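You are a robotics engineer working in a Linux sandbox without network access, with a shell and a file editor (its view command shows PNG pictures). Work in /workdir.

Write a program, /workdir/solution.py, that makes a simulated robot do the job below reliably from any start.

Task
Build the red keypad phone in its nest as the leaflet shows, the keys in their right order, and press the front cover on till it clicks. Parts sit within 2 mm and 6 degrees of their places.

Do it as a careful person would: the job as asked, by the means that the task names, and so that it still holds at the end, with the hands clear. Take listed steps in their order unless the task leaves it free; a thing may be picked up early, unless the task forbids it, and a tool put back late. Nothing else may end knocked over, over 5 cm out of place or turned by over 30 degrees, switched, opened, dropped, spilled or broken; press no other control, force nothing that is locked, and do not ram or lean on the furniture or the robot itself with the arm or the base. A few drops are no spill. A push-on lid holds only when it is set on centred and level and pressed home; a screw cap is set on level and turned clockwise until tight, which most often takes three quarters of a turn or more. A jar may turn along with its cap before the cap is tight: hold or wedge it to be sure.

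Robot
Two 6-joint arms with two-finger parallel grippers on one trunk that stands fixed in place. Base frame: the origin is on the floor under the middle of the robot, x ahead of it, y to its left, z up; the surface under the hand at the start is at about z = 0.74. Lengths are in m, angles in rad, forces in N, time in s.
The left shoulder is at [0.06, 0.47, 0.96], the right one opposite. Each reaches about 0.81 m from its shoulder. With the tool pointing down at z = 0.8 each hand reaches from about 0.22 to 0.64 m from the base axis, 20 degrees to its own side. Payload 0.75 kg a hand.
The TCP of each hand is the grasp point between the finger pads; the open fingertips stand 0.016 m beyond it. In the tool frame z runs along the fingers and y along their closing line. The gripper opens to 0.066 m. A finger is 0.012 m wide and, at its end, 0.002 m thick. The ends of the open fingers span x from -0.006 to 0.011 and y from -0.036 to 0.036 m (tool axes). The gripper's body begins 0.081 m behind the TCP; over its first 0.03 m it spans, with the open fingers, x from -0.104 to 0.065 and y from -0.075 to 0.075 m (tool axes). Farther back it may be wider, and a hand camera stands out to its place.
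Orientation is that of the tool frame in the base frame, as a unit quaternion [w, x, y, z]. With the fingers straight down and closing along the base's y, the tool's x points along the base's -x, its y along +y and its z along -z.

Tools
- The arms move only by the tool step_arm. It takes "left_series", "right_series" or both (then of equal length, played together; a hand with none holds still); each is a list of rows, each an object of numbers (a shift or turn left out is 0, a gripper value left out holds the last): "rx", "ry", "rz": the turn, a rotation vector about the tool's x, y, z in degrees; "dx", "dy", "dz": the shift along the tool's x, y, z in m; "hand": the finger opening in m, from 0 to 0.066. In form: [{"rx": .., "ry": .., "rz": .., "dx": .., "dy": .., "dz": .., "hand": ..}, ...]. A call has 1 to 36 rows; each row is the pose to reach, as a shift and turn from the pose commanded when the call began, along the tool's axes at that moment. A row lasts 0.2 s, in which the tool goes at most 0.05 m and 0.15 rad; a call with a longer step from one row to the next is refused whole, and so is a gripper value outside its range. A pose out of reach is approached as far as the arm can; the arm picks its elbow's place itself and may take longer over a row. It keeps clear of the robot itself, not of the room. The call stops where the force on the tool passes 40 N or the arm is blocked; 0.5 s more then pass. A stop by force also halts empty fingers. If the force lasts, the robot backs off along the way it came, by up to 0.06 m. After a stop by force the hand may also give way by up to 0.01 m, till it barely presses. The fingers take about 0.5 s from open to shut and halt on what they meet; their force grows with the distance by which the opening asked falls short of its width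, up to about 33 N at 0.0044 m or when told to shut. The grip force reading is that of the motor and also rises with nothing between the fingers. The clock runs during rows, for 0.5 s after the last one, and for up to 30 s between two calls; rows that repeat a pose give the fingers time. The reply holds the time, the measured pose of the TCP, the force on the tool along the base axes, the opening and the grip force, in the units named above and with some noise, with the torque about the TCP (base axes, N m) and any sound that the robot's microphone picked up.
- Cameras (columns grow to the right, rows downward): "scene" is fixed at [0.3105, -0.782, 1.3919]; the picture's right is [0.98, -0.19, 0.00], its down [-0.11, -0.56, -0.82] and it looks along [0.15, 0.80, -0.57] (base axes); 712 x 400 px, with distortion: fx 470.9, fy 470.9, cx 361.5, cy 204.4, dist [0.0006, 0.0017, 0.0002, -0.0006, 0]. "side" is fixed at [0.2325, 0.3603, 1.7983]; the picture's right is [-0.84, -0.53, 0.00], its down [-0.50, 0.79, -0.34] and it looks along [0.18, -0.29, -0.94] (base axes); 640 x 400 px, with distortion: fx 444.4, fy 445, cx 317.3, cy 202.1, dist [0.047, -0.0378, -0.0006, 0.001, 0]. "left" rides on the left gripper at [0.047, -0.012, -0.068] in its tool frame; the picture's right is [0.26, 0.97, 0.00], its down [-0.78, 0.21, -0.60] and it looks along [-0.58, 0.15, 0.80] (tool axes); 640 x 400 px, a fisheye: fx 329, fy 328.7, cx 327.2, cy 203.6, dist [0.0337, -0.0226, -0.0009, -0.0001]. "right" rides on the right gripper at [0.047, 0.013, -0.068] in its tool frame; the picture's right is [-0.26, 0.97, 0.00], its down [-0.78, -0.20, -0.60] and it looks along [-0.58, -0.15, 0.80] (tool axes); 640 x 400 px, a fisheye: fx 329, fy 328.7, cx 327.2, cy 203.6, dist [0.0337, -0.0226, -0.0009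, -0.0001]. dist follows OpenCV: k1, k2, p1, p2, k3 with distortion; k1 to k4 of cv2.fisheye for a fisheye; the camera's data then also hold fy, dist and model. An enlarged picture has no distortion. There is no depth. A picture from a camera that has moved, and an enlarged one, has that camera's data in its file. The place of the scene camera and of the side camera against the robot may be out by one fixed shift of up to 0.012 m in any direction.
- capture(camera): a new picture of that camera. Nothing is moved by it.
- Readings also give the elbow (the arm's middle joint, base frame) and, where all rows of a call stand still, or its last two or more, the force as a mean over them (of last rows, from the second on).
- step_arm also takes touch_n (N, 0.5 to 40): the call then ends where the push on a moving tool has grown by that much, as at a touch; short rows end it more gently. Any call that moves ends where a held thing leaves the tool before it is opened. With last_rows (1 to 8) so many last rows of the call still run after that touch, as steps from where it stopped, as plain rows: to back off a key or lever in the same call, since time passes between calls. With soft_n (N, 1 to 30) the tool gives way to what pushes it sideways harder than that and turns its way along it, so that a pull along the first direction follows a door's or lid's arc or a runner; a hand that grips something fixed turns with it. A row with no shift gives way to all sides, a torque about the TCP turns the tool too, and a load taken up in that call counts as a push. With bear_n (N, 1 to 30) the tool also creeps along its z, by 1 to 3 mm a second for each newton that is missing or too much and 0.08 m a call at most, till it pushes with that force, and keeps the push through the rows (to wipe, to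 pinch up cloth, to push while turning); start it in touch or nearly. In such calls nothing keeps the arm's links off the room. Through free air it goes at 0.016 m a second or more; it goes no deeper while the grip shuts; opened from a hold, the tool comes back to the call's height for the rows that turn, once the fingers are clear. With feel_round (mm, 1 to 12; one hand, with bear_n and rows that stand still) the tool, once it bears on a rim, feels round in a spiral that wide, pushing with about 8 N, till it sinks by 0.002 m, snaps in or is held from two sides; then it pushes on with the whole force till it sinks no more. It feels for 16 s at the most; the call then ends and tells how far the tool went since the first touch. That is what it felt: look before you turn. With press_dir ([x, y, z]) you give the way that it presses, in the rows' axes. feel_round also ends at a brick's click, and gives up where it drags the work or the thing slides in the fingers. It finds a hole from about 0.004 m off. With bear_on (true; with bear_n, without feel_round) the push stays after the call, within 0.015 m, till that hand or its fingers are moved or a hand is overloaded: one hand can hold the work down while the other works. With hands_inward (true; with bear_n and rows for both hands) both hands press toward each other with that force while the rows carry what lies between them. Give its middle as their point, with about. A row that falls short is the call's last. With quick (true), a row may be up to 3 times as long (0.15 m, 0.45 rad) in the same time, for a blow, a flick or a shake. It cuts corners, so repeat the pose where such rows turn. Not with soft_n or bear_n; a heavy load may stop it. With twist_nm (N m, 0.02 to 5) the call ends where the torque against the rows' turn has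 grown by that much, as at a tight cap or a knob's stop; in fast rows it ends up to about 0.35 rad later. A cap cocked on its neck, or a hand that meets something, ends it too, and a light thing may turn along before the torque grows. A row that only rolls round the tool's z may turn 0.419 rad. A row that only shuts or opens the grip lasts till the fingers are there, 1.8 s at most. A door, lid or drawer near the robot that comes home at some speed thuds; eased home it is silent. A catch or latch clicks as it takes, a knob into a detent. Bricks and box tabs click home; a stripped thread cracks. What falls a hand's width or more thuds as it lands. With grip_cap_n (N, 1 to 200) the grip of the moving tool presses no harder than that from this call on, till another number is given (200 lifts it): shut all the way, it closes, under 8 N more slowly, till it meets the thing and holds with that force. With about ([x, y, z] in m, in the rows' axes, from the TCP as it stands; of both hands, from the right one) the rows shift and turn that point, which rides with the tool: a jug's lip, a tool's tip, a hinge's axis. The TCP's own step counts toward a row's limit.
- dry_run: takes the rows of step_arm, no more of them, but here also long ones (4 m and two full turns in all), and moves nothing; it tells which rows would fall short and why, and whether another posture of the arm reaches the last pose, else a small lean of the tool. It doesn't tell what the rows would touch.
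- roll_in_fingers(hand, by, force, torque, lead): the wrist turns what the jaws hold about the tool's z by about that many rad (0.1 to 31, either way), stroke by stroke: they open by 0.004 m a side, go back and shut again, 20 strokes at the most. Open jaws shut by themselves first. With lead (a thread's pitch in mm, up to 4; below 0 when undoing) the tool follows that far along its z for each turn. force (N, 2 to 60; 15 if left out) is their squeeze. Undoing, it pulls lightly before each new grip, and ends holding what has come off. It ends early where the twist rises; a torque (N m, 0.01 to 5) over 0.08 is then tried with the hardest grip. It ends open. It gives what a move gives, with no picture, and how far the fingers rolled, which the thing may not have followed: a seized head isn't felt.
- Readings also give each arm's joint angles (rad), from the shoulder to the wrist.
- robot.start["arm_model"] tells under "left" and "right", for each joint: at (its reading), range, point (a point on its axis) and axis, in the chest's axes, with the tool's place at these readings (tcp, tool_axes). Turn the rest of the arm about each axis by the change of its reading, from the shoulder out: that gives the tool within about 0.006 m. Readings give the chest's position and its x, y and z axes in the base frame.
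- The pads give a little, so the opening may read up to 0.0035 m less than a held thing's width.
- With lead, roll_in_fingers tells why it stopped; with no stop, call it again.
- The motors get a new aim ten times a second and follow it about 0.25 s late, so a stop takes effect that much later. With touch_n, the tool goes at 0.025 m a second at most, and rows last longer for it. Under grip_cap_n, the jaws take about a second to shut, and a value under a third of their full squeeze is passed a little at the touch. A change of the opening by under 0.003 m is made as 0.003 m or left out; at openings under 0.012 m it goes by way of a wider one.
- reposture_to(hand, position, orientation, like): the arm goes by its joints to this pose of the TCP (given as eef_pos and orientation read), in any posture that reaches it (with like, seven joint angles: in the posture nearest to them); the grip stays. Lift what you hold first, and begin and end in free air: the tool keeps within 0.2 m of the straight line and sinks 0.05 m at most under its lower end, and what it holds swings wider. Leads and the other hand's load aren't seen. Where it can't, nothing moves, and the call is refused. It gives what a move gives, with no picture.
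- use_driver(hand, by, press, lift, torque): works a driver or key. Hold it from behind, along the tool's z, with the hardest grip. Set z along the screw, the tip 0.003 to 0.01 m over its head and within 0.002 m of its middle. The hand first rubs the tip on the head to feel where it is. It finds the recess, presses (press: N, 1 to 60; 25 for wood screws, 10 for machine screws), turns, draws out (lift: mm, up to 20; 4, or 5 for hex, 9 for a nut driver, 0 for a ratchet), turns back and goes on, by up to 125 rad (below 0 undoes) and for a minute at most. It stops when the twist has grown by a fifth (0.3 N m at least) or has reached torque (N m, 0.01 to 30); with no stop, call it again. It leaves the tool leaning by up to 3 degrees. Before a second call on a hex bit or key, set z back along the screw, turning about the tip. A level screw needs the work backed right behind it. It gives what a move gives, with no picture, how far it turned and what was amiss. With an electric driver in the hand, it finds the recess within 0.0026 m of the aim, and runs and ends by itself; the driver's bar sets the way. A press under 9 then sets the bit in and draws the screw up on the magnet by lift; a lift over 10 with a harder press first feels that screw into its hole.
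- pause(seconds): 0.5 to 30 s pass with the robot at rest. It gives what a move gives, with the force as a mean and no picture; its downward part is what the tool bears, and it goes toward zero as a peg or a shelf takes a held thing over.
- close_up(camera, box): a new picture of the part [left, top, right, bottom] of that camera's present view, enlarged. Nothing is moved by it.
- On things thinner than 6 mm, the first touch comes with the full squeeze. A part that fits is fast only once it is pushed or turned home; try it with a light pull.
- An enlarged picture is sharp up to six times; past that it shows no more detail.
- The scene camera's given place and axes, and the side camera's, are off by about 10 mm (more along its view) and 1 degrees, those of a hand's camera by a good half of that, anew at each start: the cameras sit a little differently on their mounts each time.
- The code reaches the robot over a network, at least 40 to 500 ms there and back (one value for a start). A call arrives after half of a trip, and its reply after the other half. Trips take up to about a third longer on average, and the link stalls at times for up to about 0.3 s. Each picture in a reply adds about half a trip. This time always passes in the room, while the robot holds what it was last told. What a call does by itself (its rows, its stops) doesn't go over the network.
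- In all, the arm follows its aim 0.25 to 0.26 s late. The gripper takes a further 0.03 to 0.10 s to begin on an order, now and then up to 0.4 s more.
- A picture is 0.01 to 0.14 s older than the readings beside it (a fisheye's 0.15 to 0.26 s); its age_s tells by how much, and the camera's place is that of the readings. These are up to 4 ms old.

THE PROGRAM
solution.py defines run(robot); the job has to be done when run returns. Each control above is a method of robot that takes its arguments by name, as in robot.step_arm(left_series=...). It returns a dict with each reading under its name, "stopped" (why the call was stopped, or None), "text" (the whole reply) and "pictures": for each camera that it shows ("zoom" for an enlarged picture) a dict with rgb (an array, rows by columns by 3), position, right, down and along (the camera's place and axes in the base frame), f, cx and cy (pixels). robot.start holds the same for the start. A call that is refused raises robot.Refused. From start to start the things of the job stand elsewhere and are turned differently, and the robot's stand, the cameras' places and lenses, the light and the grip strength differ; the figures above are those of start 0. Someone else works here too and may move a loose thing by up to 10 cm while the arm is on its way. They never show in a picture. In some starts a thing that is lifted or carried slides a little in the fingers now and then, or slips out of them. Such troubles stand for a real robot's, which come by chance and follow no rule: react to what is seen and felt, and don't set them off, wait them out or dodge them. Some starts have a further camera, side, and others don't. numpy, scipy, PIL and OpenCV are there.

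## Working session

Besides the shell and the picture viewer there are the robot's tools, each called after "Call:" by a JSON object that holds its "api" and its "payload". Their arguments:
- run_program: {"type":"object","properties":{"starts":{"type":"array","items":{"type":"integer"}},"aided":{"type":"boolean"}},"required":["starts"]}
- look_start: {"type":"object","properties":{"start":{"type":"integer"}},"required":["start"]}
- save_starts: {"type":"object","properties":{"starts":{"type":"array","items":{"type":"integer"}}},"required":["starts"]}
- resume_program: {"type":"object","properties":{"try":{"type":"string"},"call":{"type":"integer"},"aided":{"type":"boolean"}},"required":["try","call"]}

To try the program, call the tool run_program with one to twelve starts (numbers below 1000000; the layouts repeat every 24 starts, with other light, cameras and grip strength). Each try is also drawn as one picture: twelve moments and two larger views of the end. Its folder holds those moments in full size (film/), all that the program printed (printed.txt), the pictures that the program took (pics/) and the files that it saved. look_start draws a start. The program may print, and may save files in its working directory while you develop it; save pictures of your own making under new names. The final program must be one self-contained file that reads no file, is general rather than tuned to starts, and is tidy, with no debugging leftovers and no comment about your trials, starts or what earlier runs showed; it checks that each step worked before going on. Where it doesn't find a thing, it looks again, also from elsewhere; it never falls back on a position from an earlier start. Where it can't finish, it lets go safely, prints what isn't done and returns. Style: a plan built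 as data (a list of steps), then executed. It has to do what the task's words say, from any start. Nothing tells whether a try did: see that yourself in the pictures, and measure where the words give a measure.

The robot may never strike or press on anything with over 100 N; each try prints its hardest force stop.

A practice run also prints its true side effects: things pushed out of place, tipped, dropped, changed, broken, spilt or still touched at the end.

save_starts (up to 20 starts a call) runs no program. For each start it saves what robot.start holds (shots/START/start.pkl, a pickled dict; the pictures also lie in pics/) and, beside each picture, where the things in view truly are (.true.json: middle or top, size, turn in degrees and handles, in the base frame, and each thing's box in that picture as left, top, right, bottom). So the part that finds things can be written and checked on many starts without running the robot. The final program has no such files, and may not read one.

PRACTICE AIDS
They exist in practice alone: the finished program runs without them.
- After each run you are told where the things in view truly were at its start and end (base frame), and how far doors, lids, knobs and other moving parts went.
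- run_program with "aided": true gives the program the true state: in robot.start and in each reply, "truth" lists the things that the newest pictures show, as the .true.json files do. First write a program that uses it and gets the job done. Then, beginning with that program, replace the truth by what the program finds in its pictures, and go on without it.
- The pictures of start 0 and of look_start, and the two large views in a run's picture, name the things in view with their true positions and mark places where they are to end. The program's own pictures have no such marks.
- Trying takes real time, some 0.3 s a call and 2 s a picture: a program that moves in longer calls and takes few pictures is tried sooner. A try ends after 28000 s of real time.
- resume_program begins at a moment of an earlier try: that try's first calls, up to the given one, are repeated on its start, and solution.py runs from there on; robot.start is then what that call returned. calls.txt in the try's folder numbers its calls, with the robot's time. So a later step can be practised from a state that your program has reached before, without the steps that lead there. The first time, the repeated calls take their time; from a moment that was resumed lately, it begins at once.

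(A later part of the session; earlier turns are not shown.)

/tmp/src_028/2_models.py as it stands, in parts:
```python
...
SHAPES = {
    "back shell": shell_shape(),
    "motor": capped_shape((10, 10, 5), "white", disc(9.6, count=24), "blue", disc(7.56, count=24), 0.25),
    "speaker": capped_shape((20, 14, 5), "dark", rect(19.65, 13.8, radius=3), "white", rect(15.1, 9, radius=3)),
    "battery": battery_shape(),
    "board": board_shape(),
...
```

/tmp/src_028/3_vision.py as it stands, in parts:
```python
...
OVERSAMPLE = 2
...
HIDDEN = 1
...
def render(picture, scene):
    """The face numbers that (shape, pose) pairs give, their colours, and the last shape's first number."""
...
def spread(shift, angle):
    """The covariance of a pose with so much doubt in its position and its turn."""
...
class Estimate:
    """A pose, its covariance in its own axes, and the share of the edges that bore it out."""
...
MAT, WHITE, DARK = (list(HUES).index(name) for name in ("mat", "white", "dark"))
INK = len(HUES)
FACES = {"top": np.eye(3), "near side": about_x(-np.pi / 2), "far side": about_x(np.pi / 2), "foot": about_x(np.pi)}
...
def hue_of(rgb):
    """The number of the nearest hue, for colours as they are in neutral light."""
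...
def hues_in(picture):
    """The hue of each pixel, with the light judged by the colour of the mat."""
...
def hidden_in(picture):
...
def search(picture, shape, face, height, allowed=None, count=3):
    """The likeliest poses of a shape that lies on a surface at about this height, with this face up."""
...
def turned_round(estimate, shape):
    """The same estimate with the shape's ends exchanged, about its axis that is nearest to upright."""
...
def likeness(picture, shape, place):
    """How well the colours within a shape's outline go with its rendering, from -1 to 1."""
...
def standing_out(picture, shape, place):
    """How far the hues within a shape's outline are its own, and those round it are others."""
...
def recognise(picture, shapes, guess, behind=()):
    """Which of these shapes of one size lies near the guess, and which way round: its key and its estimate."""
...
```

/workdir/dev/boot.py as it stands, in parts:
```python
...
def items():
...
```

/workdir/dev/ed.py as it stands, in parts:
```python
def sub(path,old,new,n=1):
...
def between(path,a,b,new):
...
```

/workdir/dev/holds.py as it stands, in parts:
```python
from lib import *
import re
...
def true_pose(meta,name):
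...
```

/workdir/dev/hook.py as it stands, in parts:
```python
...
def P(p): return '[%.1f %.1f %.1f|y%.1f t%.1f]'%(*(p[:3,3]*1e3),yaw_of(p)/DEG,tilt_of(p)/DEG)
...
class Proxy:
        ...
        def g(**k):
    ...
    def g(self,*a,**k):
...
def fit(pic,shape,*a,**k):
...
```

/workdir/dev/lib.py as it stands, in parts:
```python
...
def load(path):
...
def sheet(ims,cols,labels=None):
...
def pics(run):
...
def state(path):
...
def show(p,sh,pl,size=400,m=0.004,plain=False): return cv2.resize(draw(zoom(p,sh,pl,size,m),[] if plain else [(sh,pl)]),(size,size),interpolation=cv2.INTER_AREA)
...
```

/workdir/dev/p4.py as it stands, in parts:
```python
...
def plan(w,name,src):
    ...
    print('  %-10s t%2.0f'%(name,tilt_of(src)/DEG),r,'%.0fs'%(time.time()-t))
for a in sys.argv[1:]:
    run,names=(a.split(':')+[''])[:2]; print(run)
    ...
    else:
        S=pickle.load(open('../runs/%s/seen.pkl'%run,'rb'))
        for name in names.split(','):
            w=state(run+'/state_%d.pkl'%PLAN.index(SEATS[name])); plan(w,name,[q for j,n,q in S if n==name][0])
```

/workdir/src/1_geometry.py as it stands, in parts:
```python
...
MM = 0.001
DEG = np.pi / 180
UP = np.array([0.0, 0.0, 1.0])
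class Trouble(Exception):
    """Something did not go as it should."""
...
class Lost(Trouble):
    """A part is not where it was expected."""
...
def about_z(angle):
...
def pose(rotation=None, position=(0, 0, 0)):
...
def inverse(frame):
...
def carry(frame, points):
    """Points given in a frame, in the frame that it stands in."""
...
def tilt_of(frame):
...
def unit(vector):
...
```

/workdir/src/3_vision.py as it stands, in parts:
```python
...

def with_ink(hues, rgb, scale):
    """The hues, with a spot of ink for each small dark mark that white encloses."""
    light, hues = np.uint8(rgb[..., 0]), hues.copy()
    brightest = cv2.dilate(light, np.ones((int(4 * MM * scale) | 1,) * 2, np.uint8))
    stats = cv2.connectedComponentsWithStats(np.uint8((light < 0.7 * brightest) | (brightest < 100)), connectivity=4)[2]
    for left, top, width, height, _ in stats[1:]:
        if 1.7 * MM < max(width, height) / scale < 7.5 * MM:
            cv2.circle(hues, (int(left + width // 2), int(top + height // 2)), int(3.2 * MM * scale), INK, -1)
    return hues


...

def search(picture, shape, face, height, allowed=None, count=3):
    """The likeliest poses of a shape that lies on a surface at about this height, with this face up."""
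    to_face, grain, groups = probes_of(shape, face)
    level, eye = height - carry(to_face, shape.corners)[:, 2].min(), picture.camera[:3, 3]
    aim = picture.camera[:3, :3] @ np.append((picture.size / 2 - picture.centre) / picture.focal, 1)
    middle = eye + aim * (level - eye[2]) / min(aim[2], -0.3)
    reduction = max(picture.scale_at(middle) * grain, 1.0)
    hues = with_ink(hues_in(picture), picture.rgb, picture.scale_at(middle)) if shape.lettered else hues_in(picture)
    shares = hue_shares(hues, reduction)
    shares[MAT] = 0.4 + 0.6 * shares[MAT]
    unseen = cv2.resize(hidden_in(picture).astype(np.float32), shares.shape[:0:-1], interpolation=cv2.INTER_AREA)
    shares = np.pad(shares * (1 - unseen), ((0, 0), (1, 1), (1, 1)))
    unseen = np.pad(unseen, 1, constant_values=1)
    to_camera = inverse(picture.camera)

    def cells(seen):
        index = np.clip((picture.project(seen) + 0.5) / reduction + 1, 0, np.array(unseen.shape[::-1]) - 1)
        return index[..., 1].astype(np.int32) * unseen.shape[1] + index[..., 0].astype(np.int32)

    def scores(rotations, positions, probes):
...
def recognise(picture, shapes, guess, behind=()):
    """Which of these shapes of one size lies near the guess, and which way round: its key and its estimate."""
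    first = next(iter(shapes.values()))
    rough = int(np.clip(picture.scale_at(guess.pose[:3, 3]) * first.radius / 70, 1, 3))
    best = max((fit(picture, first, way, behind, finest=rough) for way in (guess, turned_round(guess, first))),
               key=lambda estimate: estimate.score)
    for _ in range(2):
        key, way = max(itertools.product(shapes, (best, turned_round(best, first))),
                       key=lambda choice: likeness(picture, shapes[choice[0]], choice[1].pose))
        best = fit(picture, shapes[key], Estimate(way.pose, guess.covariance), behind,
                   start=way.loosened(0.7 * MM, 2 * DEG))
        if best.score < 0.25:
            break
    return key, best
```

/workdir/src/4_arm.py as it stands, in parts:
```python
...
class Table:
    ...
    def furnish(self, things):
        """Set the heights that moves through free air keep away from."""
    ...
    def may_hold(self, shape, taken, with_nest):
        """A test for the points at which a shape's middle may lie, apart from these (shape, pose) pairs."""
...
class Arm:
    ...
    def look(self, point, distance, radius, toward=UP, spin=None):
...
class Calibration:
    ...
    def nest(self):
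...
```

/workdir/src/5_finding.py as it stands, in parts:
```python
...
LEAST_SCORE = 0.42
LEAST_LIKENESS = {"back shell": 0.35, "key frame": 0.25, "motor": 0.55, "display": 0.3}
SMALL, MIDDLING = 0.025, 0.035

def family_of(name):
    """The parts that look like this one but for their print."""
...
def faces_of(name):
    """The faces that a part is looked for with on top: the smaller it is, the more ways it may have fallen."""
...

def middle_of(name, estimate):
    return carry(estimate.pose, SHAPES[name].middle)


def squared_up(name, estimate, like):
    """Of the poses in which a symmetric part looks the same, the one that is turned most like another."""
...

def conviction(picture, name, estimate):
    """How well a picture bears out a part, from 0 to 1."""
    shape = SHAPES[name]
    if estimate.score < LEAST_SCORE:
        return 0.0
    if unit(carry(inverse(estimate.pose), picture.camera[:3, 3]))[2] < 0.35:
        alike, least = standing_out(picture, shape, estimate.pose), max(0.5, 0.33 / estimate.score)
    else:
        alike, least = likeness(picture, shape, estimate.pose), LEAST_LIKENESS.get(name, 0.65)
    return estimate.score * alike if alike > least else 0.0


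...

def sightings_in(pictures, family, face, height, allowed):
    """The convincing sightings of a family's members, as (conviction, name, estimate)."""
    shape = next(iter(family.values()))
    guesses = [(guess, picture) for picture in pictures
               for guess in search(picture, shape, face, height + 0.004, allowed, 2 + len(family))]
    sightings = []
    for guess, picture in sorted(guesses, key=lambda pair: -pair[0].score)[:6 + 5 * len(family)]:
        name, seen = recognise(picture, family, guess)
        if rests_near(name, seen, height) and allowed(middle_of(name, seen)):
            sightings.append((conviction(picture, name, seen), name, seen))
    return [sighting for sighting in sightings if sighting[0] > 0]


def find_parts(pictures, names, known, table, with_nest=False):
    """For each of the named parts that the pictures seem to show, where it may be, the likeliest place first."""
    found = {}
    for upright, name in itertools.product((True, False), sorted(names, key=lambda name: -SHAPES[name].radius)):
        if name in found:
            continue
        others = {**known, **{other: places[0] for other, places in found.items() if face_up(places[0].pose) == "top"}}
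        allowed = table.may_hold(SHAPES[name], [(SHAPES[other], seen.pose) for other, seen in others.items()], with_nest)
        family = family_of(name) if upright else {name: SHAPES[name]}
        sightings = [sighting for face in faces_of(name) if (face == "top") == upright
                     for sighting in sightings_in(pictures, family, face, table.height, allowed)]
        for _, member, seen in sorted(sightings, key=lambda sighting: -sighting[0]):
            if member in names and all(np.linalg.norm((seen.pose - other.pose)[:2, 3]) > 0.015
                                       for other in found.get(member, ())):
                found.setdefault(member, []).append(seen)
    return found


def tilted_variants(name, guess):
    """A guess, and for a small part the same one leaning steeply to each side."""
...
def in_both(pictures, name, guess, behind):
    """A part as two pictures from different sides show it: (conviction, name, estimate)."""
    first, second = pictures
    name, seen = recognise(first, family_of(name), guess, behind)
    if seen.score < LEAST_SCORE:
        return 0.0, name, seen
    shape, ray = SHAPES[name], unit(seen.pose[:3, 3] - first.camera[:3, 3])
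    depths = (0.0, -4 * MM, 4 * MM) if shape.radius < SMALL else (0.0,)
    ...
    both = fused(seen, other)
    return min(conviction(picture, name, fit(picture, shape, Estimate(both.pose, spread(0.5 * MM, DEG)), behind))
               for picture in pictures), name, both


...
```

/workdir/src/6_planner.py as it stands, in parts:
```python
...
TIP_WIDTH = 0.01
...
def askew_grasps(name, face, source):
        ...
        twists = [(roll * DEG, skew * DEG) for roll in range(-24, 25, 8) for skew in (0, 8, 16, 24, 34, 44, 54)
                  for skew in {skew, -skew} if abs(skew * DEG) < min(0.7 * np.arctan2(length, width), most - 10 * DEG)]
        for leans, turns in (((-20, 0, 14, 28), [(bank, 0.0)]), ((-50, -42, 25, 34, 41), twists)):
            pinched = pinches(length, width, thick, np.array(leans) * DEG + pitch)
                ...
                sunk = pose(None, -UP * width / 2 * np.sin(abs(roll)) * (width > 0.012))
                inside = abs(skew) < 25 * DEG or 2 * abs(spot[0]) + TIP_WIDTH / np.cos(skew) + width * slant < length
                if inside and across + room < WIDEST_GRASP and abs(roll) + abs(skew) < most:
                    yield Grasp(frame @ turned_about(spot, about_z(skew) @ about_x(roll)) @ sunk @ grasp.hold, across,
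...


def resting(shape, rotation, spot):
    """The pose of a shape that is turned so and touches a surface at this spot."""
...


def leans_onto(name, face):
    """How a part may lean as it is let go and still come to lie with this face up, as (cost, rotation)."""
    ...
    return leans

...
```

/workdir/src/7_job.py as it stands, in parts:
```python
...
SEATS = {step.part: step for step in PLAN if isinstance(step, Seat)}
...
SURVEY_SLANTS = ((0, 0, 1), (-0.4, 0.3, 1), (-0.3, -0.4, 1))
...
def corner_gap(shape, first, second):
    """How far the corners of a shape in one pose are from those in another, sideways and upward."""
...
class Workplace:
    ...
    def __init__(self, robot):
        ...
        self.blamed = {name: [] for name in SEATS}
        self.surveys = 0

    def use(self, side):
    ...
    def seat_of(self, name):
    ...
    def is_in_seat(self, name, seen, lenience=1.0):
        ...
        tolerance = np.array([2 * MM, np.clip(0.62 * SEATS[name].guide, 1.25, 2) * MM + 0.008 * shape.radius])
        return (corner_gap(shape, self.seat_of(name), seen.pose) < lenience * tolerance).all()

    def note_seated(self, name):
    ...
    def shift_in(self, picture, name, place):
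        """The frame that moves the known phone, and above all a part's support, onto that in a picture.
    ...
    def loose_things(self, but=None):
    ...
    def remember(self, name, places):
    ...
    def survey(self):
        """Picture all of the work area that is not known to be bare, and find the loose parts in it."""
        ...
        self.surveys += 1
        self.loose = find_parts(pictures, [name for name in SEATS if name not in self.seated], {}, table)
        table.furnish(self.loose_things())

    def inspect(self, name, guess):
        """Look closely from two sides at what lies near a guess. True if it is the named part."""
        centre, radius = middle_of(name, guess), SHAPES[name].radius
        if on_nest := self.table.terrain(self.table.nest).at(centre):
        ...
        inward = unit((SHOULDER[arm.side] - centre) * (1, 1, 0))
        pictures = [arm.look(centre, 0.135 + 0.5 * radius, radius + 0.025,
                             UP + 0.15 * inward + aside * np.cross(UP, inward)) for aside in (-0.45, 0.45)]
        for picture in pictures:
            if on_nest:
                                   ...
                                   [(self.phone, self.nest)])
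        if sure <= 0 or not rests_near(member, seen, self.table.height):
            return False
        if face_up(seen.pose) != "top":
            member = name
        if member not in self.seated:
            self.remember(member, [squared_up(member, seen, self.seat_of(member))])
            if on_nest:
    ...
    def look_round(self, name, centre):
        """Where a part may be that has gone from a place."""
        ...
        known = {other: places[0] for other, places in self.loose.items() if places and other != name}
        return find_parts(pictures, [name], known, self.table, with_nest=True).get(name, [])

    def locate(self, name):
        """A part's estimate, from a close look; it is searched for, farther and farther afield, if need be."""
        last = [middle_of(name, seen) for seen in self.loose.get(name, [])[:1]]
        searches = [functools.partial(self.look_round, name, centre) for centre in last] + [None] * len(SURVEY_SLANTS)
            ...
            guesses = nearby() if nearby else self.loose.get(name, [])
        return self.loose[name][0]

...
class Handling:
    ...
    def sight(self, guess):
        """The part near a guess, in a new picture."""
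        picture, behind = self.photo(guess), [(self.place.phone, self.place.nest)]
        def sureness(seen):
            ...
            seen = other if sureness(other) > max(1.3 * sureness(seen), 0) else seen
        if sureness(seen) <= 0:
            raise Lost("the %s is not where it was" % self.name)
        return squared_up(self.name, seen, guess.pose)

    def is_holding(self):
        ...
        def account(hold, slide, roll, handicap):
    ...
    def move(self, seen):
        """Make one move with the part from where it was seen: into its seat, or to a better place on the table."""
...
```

View /workdir/dev/v.png

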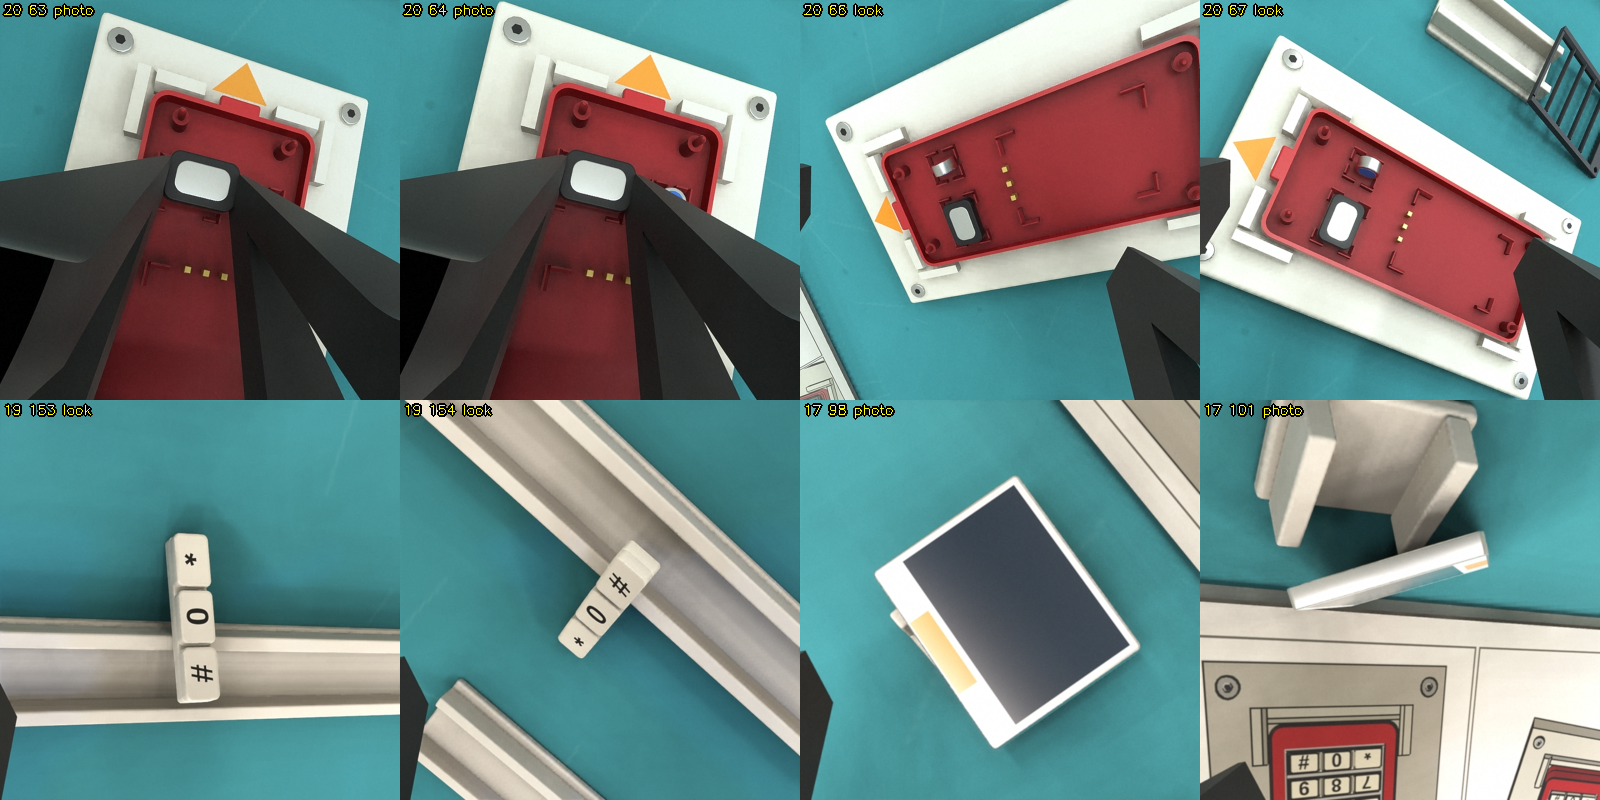

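```bash
cd /workdir/dev; cp -r ../src /tmp/src_033; echo "MOVES_PER_PART=6; MOST_TROUBLES=1" > x4.py
export OMP_NUM_THREADS=1 OPENBLAS_NUM_THREADS=1; cat > i1.py <<'EOF'
from holds import *
get,M=pics('033_start20')
for i in range(57,67): 
    t=true_pose(M[i],'motor'); print(i,M[i]['by'],M[i]['time'],t and (t['centre'],t['tilt'],t['yaw']))
get,M=pics('033_start19'); name='row *0#'
S=pickle.load(open('../runs/033_start19/seen.pkl','rb')); g=[p for i,n,p in S if i==154][0]
ps=[get(153),get(154)]; sh=SHAPES[name]
G=Estimate(g,spread(2*MM,4*DEG)); ims=[]
for p in ps:
    k,e=recognise(p,family_of(name),G); print(k,P(e.pose),'%.2f'%e.score,'like %.2f'%likeness(p,sh,e.pose)); ims.append(show(p,sh,e.pose,300))
for o in (ps,ps[::-1]):
    c,k,e=in_both(o,name,G,()); print(c,k,P(e.pose),e.score)
    for p in ps:
        f=fit(p,sh,Estimate(e.pose,spread(0.5*MM,DEG))); print('   %.2f like %.2f'%(f.score,likeness(p,sh,f.pose)))
sheet(ims,2)
EOF
python i1.py
```

```text
57 look 358.9 ([0.569, 0.013, 0.754], 0, -95.0)
58 look 362.5 ([0.569, 0.013, 0.754], 0, -95.0)
59 look 369.3 ([0.569, 0.013, 0.754], 0, -95.0)
60 look 372.6 ([0.569, 0.013, 0.754], 0, -95.0)
61 photo 380.0 ([0.569, 0.013, 0.754], 0, -95.0)
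62 photo 389.7 ([0.569, 0.013, 0.754], 0, -95.0)
63 photo 395.4 ([0.569, 0.013, 0.754], 0, -95.0)
64 photo 401.2 ([0.569, 0.013, 0.754], 0, -95.0)
65 look 410.2 ([0.567, 0.013, 0.756], 92, 180.0)
66 look 418.1 ([0.567, 0.013, 0.756], 92, 180.0)
row *0# [549.8 -156.5 753.8|y-88.3 t30.0] 0.55 like 0.83
row *0# [551.6 -156.8 751.1|y-87.2 t27.3] 0.66 like 0.58
0.0 row *0# [551.1 -156.9 751.8|y-87.3 t27.8] 0.5535529217960411
   0.56 like 0.85
   0.69 like 0.57
0.0 row *0# [551.3 -156.8 751.0|y-87.2 t27.5] 0.571947232549591
   0.58 like 0.86
   0.68 like 0.56
```

```bash
cd /workdir/dev; export OMP_NUM_THREADS=1 OPENBLAS_NUM_THREADS=1; cat > i2.py <<'EOF'
from holds import *
name='motor'; sh=SHAPES[name]; ims=[]
get,M=pics('033_start20'); w=state('033_start20/state_2.pkl'); w.seated=['back shell','speaker']; behind=[(w.phone,w.nest)]
for ids in ((65,66),(67,68)):
    ps=[get(i) for i in ids]; g=w.seat_of(name); c=carry(g,sh.middle)
    for p in ps: p.move(inverse(w.shift_in(p,name,g)))
    res=[]
    for yaw in range(0,360,30):
        G=Estimate(resting(sh,about_z(yaw*DEG)@FACES['near side'],g[:3,3]),spread(3*MM,15*DEG))
        es=[fit(p,sh,G,behind) for p in ps]; res.append((es[0].score+es[1].score,yaw,es))
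    for s,yaw,es in sorted(res,key=lambda r:-r[0])[:2]:
        print(ids,yaw,[(P(e.pose),'%.2f like %.2f out %.2f cos %.2f'%(e.score,likeness(p,sh,e.pose),standing_out(p,sh,e.pose),unit(carry(inverse(e.pose),p.camera[:3,3]))[2])) for p,e in zip(ps,es)])
    es=max(res,key=lambda r:r[0])[2]
    ims+=[show(p,sh,e.pose,200,plain=k) for p,e in zip(ps,es) for k in (1,0)]
    for f in FACES: print('  search',f,[[P(e.pose)+'%.2f'%e.score for e in search(p,sh,f,g[2,3],lambda q:np.linalg.norm((q-c)[:,:2],axis=1)<0.025,1)] for p in ps])
sheet(ims,4)
EOF
python i2.py | cut -c1-260; python tab.py 028 motor | grep "^8"
```

```text
(65, 66) 30 [('[574.8 3.7 759.5|y11.7 t91.6]', '0.48 like 0.79 out 0.64 cos 0.43'), ('[575.5 4.6 758.9|y10.7 t84.1]', '0.62 like 0.38 out 0.67 cos 0.10')]
(65, 66) 180 [('[574.0 8.8 759.2|y-174.2 t86.6]', '0.40 like 0.85 out 0.47 cos -0.40'), ('[574.9 9.4 759.2|y-177.0 t92.1]', '0.66 like 0.31 out 0.68 cos 0.05')]
  search top [['[574.7 5.6 751.2|y-65.4 t22.5]0.49'], []]
  search near side [['[582.2 -13.9 760.5|y178.3 t85.2]0.83'], ['[572.1 -20.2 761.5|y-59.9 t90.9]0.67']]
  search far side [['[578.4 -19.0 760.7|y-178.2 t95.1]0.83'], ['[577.1 -16.1 759.3|y-58.3 t90.0]0.67']]
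  search foot [['[573.9 -17.5 761.0|y176.3 t176.0]0.80'], ['[571.6 -20.6 762.6|y-129.2 t177.1]0.70']]
(67, 68) 30 [('[574.5 3.6 759.3|y9.1 t90.8]', '0.53 like 0.83 out 0.67 cos 0.40'), ('[575.5 4.8 759.0|y10.9 t80.9]', '0.66 like 0.23 out 0.64 cos 0.07')]
(67, 68) 180 [('[573.9 8.8 759.1|y-174.5 t87.7]', '0.43 like 0.86 out 0.51 cos -0.36'), ('[574.9 9.7 759.3|y-176.6 t93.6]', '0.57 like 0.34 out 0.59 cos 0.11')]
  search top [['[574.6 5.7 751.0|y-65.6 t23.3]0.48'], []]
  search near side [['[570.0 -14.8 760.4|y-177.8 t86.4]0.83'], ['[572.3 -15.4 759.8|y20.3 t90.1]0.67']]
  search far side [['[574.9 -21.1 759.0|y-179.0 t93.7]0.83'], ['[571.4 -11.3 757.3|y28.6 t89.9]0.67']]
  search foot [['[575.3 -16.5 763.0|y-178.4 t176.3]0.80'], ['[566.0 -19.0 764.6|y130.7 t179.6]0.67']]
8   185 motor   l>seat c5 w10 L40 z5.2 t0 |lift t0/2 s.77 !left => NOTFOUND t180
8   222 motor   l>far side c41 w10 L40 z1.8 t180 !notseen => ok t180
8   233 motor   l>far side c42 w10 L40 z1.8 t180 !notseen
```

View /workdir/dev/v.png

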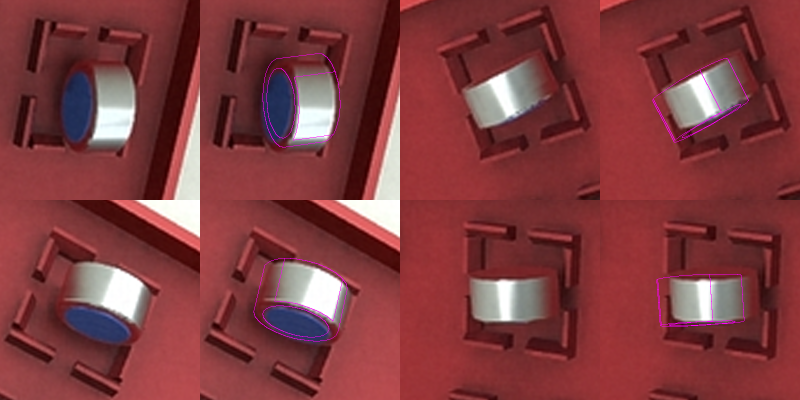

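```bash
cd /workdir/dev; grep -h -B1 "out of reach" ../runs/033_start18/log.txt | head -3 | cut -c1-330; cat > /tmp/e3.py <<'EOF'
import sys; sys.path.insert(0,'/workdir/dev')
from ed import *
sub(3,'''def with_ink(''','''def familiar_in(picture, scene):
    """The pixels that have the hue which these (shape, pose) pairs give them."""
    canvas, colours, _ = render(picture, scene)
    canvas = canvas[::OVERSAMPLE, ::OVERSAMPLE]
    return (canvas > HIDDEN) & (hue_of(colours)[canvas] == hues_in(picture))


def with_ink(''')
sub(3,'''def search(picture, shape, face, height, allowed=None, count=3):
    """The likeliest poses of a shape that lies on a surface at about this height, with this face up."""
''','''def search(picture, shape, face, height, allowed=None, count=3, behind=()):
    """The likeliest poses of a shape that lies on a surface at about this height, with this face up.

    What the known things behind it account for counts less as the shape, and more as its surroundings.
    """
''')
sub(3,'''    shares[MAT] = 0.4 + 0.6 * shares[MAT]
    unseen = cv2.resize(hidden_in(picture).astype(np.float32), shares.shape[:0:-1], interpolation=cv2.INTER_AREA)
''','''    unseen, familiar = (cv2.resize(np.float32(mask), shares.shape[:0:-1], interpolation=cv2.INTER_AREA)
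                        for mask in (hidden_in(picture), familiar_in(picture, behind)))
    shares[:INK] *= 1 - 0.55 * familiar
    shares[MAT] = 0.4 + 0.6 * np.minimum(shares[MAT] + familiar, 1)
''')
sub(3,'''    for _ in range(2):
        key, way = max(itertools.product(shapes, (best, turned_round(best, first))),
                       key=lambda choice: likeness(picture, shapes[choice[0]], choice[1].pose))
''','''    for _ in range(2):
        tests = (likeness,) if tilt_of(best.pose) < 50 * DEG else (likeness, standing_out)
        key, way = max(itertools.product(shapes, (best, turned_round(best, first))),
                       key=lambda choice: sum(test(picture, shapes[choice[0]], choice[1].pose) for test in tests))
''')
sub(5,'SMALL, MIDDLING = 0.025, 0.035','TINY, SMALL, MIDDLING = 0.015, 0.025, 0.035')
sub(5,'''def conviction(''','''def shows_top(picture, estimate):
    return unit(carry(inverse(estimate.pose), picture.camera[:3, 3]))[2] > 0.35


def conviction(''')
sub(5,'''    if unit(carry(inverse(estimate.pose), picture.camera[:3, 3]))[2] < 0.35:
        alike, least = standing_out(picture, shape, estimate.pose), max(0.5, 0.33 / estimate.score)
    else:
        alike, least = likeness(picture, shape, estimate.pose), LEAST_LIKENESS.get(name, 0.65)
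''','''    if shows_top(picture, estimate):
        alike, least = likeness(picture, shape, estimate.pose), LEAST_LIKENESS.get(name, 0.65)
    else:
        alike, least = standing_out(picture, shape, estimate.pose), max(0.5, 0.33 / estimate.score)
''')
sub(5,'def sightings_in(pictures, family, face, height, allowed):','def sightings_in(pictures, family, face, height, allowed, behind):')
sub(5,'allowed, 2 + len(family))]','allowed, 2 + len(family), behind)]')
sub(5,'name, seen = recognise(picture, family, guess)','name, seen = recognise(picture, family, guess, behind)')
sub(5,'''def find_parts(pictures, names, known, table, with_nest=False):
    """For each of the named parts that the pictures seem to show, where it may be, the likeliest place first."""
''','''def find_parts(pictures, names, known, table, phone=()):
    """For each of the named parts that the pictures seem to show, where it may be, the likeliest place first.

    The nest is searched too if it is given, as a list of one (shape, pose) pair.
    """
''')
sub(5,'''        allowed = table.may_hold(SHAPES[name], [(SHAPES[other], seen.pose) for other, seen in others.items()], with_nest)
''','''        taken = [(SHAPES[other], seen.pose) for other, seen in others.items()]
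        allowed = table.may_hold(SHAPES[name], taken, bool(phone))
''')
sub(5,'table.height, allowed)]','table.height, allowed, phone)]')
between(5,'''    return min(conviction(picture, name, fit(''','','''    checks = [(picture, fit(picture, shape, Estimate(both.pose, spread(0.5 * MM, DEG)), behind)) for picture in pictures]
    (least, poorer), (most, better) = sorted(((conviction(picture, name, seen), (picture, seen)) for picture, seen in checks),
                                             key=lambda pair: pair[0])
    one_will_do = shows_top(*better) and poorer[1].score > 0.8 * LEAST_SCORE
    return max(least, one_will_do * most / 2), name, both


def study(pictures, name, guess, height, behind=()):
    """The best account of what lies near a guess, from two close pictures."""
    centre, shape = middle_of(name, guess), SHAPES[name]
    ground, orders = max(centre[2] - shape.middle[2], height), (pictures, pictures[::-1])

    def best_of(guesses, order):
        return max([best] + [in_both(order, name, each, behind) for each in guesses], key=lambda account: account[0])

    best = 0.0, name, guess
    for order in orders:
        best = best_of([guess], order)
    for face, order in itertools.product(faces_of(name), orders):
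        if best[0] > 0.4 and tilt_of(best[2].pose) < 35 * DEG:
            break
        for other in search(order[0], shape, face, ground, lambda points: np.hypot(*(points - centre).T[:2]) < 0.025,
                            1, behind):
            best = best_of(tilted_variants(name, other), order)
    for order in orders if shape.radius < TINY and best[0] < 0.2 else ():
        best = best_of([Estimate(resting(shape, about_z(yaw) @ FACES[face], np.append(centre[:2], ground)),
                                 spread(3 * MM, 15 * DEG))
                        for face in ("near side", "foot") for yaw in np.arange(0, 180, 30) * DEG], order)
    return best
''')
# resting moves up, next to the faces
s=open('/workdir/src/6_planner.py').read(); i=s.index('def resting'); j=s.index('def leans_onto'); blk=s[i:j]
open('/workdir/src/6_planner.py','w').write(s[:i]+s[j:])
sub(5,'def middle_of(',blk+'def middle_of(')
sub(6,'''                inside = abs(skew) < 25 * DEG or 2 * abs(spot[0]) + TIP_WIDTH / np.cos(skew) + width * slant < length
''','''                inside = 2 * abs(spot[0]) + width * slant + min(TIP_WIDTH / np.cos(skew), 0.3 * length) < length
''')
sub(6,'''                  for skew in {skew, -skew} if abs(skew * DEG) < min(0.7 * np.arctan2(length, width), most - 10 * DEG)]
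''','''                  for skew in {skew, -skew} if abs(skew * DEG) < most - 10 * DEG]
''')
# ---- job
sub(7,'''        self.surveys = 0
''','''        self.unseen = {}
        self.surveys = self.misses = 0
''')
sub(7,'''        return (corner_gap(shape, self.seat_of(name), seen.pose) < lenience * tolerance).all()
''','''        seat = self.seat_of(name)
        return (corner_gap(shape, seat, squared_up(name, seen, seat).pose) < lenience * tolerance).all()
''')
sub(7,'''        self.loose = find_parts(pictures, [name for name in SEATS if name not in self.seated], {}, table)
        table.furnish(self.loose_things())
''','''        self.loose = self.find(pictures, [name for name in SEATS if name not in self.seated], {})
        table.furnish(self.loose_things())

    def find(self, pictures, names, known, phone=()):
        return {name: [squared_up(name, seen, self.seat_of(name)) for seen in places]
                for name, places in find_parts(pictures, names, known, self.table, phone).items()}
''')
sub(7,'''        """Look closely from two sides at what lies near a guess. True if it is the named part."""
''','''        """Look closely from two sides, other ones after each miss, at what lies near a guess. True if it is the part."""
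''')
sub(7,'''        pictures = [arm.look(centre, 0.135 + 0.5 * radius, radius + 0.025,
                             UP + 0.15 * inward + aside * np.cross(UP, inward)) for aside in (-0.45, 0.45)]
''','''        across = about_z(self.misses * 65 * DEG) @ np.cross(UP, inward)
        pictures = [arm.look(centre, 0.135 + 0.5 * radius, radius + 0.025, UP + 0.15 * inward + aside * across)
                    for aside in (-0.45, 0.45)]
''')
sub(7,'''self.table.height):
            return False
        if face_up''','''self.table.height):
            self.misses += 1
            return False
        self.misses = 0
        if face_up''')
sub(7,'[squared_up(member, seen, self.seat_of(member))]','[squared_up(member, seen, guess.pose)]')
sub(7,'return find_parts(pictures, [name], known, self.table, with_nest=True).get(name, [])','return self.find(pictures, [name], known, [(self.phone, self.nest)]).get(name, [])')
between(7,'''        last = [middle_of(name, seen) for seen in self.loose.get''','''        return self.loose[name][0]''','''        last = self.loose.get(name, [])[:1]

        def guesses():
            yield from self.loose.get(name, [])[:3]
            for seen in last:
                yield from self.look_round(name, middle_of(name, seen))[:3] + last
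            for _ in SURVEY_SLANTS:
                self.survey()
                yield from self.loose.get(name, [])[:3] + self.look_round(name, self.nest[:3, 3])[:3]

        if not any(self.inspect(name, guess) for guess in guesses()):
            self.remember(name, last)
            raise Trouble("the %s is not to be found" % name)
''')
sub(7,'''        if sureness(seen) <= 0:
            raise Lost("the %s is not where it was" % self.name)
        return squared_up(self.name, seen, guess.pose)
''','''        if sureness(seen) > 0:
            return squared_up(self.name, seen, guess.pose)
        before, self.place.unseen[self.name] = self.place.unseen.get(self.name), guess
        if before is None or np.linalg.norm(middle_of(self.name, guess) - middle_of(self.name, before)) > 2.5 * MM:
            raise Lost("the %s is not where it was" % self.name)
        return guess
''')
sub(7,'''        """The part near a guess, in a new picture."""''','''        """The part near a guess, in a new picture. If it is missed twice in one place, it is taken to show too poorly."""''')
EOF
python /tmp/e3.py; export OMP_NUM_THREADS=1 OPENBLAS_NUM_THREADS=1; cat > i3.py <<'EOF'
from holds import *
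def st(run,k,ids,name,guess=None,seated=None):
    get,M=pics(run); w=state(run+'/state_%d.pkl'%k)
    if seated: w.seated=seated
    S=pickle.load(open('../runs/%s/seen.pkl'%run,'rb')); g=[p for i,n,p in S if i==ids[1] and n==name][0] if guess is None else guess(w)
    ps=[get(i) for i in ids]; t=time.time()
    if seated:
        for p in ps: p.move(inverse(w.shift_in(p,name,g)))
    c,k,e=study(ps,name,Estimate(g,spread(2*MM,4*DEG)),w.table.height,[(w.phone,w.nest)]); T=true_pose(M[ids[1]],name)
    print(run,ids,'%.2f'%c,k,P(e.pose),'z axis',e.pose[:3,2],T and (T['centre'],T['tilt']),'%.0fs'%(time.time()-t)); return w,get,e
w,get,e=st('033_start20',2,(67,68),'motor',lambda w:w.seat_of('motor'),['back shell','speaker'])
t=time.time(); print([P(x.pose) for x in w.find([get(i) for i in (69,70,71)],['motor'],{},[(w.phone,w.nest)]).get('motor',[])],time.time()-t)
exec(open('p4.py').read().split('for a in sys.argv')[0].replace('from lib import *',''))
w.loose['motor']=[e]; w.loose.pop('speaker'); plan(w,'motor',e.pose)
st('033_start19',12,(153,154),'row *0#')
w,get,e=st('028_start7',6,(98+1,100),'display'); 
t=time.time(); r=w.find([get(i) for i in (101,102,103)],['display'],{},[(w.phone,w.nest)]).get('display',[]); print([P(x.pose) for x in r],time.time()-t)
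if r: plan(w,'display',r[0].pose)
EOF
(python p4.py "033_start17:display" "033_start13:display" "033_start16:display" "033_start21:front cover" > /tmp/pa.txt 2>&1 &); python i3.py 2>&1 | cut -c1-220; cat /tmp/pa.txt
```

```text
 523  876.7  > put_on_table
 527  894.9    !! step_arm None {'right hand out of reach, approached as far as the arm can': "row 4 (row 4: the arm would meet the robot's body; short by 0.006 m and 0.0 rad)"}
 527  894.9   TROUBLE in land Stopped the right arm stopped: out of reach pic 125
033_start20 (67, 68) 0.00 motor [574.6 6.6 754.2|y-90.5 t0.3] z axis [-0.01 -0.    1.  ] ([0.567, 0.013, 0.756], 92) 12s
['[573.3 3.3 748.4|y-174.6 t91.4]'] 10.784613847732544
  motor      t 0 l>seat c5 w10 o20 l40 tip[1 1 5] 2s
033_start19 (153, 154) 0.25 row *0# [551.3 -156.8 751.0|y-87.2 t27.5] z axis [0.01 0.46 0.89] ([0.546, -0.161, 0.752], 27) 27s
028_start7 (99, 100) 0.64 display [588.1 -89.2 742.7|y-97.2 t179.5] z axis [ 0.    0.01 -1.  ] ([0.584, -0.094, 0.742], 180) 2s
['[588.6 -88.9 742.7|y-97.3 t177.7]', '[547.8 -82.4 743.6|y0.6 t176.8]'] 2.5391438007354736
  display    t178 r>far side t78 c45 w42 o52 l-40 tip[0 7 0] 2s
033_start17
  display    t 0 r~>top t15 c29 w33 o59 l39 tip[-2  2  0] 2s
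033_start13
  display    t21 r~>top t27 c26 w33 o49 l58 tip[12  1  0] 2s
033_start16
  display    t19 r~>top t30 c28 w42 o56 l46 tip[0 2 1] 2s
033_start21
  front cover t 0 r~>top t0 c16 w10 o24 l34 tip[ -8 -57   6] 5s
```

```bash
cd /workdir; ls; wc -l src/*.py; ls dev runs 2>/dev/null | head -100
```

```text
__pycache__
dev
pics
runs
shots
solution.py
src
start0
   180 src/1_geometry.py
   282 src/2_models.py
   482 src/3_vision.py
   529 src/4_arm.py
   147 src/5_finding.py
   301 src/6_planner.py
   487 src/7_job.py
    97 src/8_run.py
  2505 total
dev:
a1.py
a2.py
a3.py
a4.py
a5.py
a6.py
an1.py
an2.py
an3.py
an4.py
an5.py
boot.pkl
boot.py
build.sh
c1.py
c2.py
c3.py
c4.py
c5.py
cal1.pkl
cal1.py
cal2.py
cal3.pkl
cal3.py
e.py
e1.py
e2.py
e3.py
e4.py
e5.py
e6.py
e7.py
ed.py
eng.py
fing.py
fp.py
fr1.py
g1.py
g2.py
h1.py
h2.py
h3.py
holds.py
hook.py
i1.py
i2.py
i3.py
klib.py
layouts.pkl
lg.sh
lib.py
lr.sh
mk.sh
models.py
mont.py
mp.py
ov.py
p1.py
p2.py
p3.py
p4.py
par.json
plot.py
pm.py
rv.py
s1.py
s2.py
sh.py
sm.sh
t.py
t1.py
t2.py
t3.py
t4.py
t5.py
t6.py
t7.py
t8.py
tab.py
v.png
v0.png
v1.png
v2.png
x1.py
x2.py
x3.py
x4.py
x5.py
x6.py

runs:
002_start1
004_start0
005_start0
006_start0
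007_start0
008_start0
009_start1
009_start12
```

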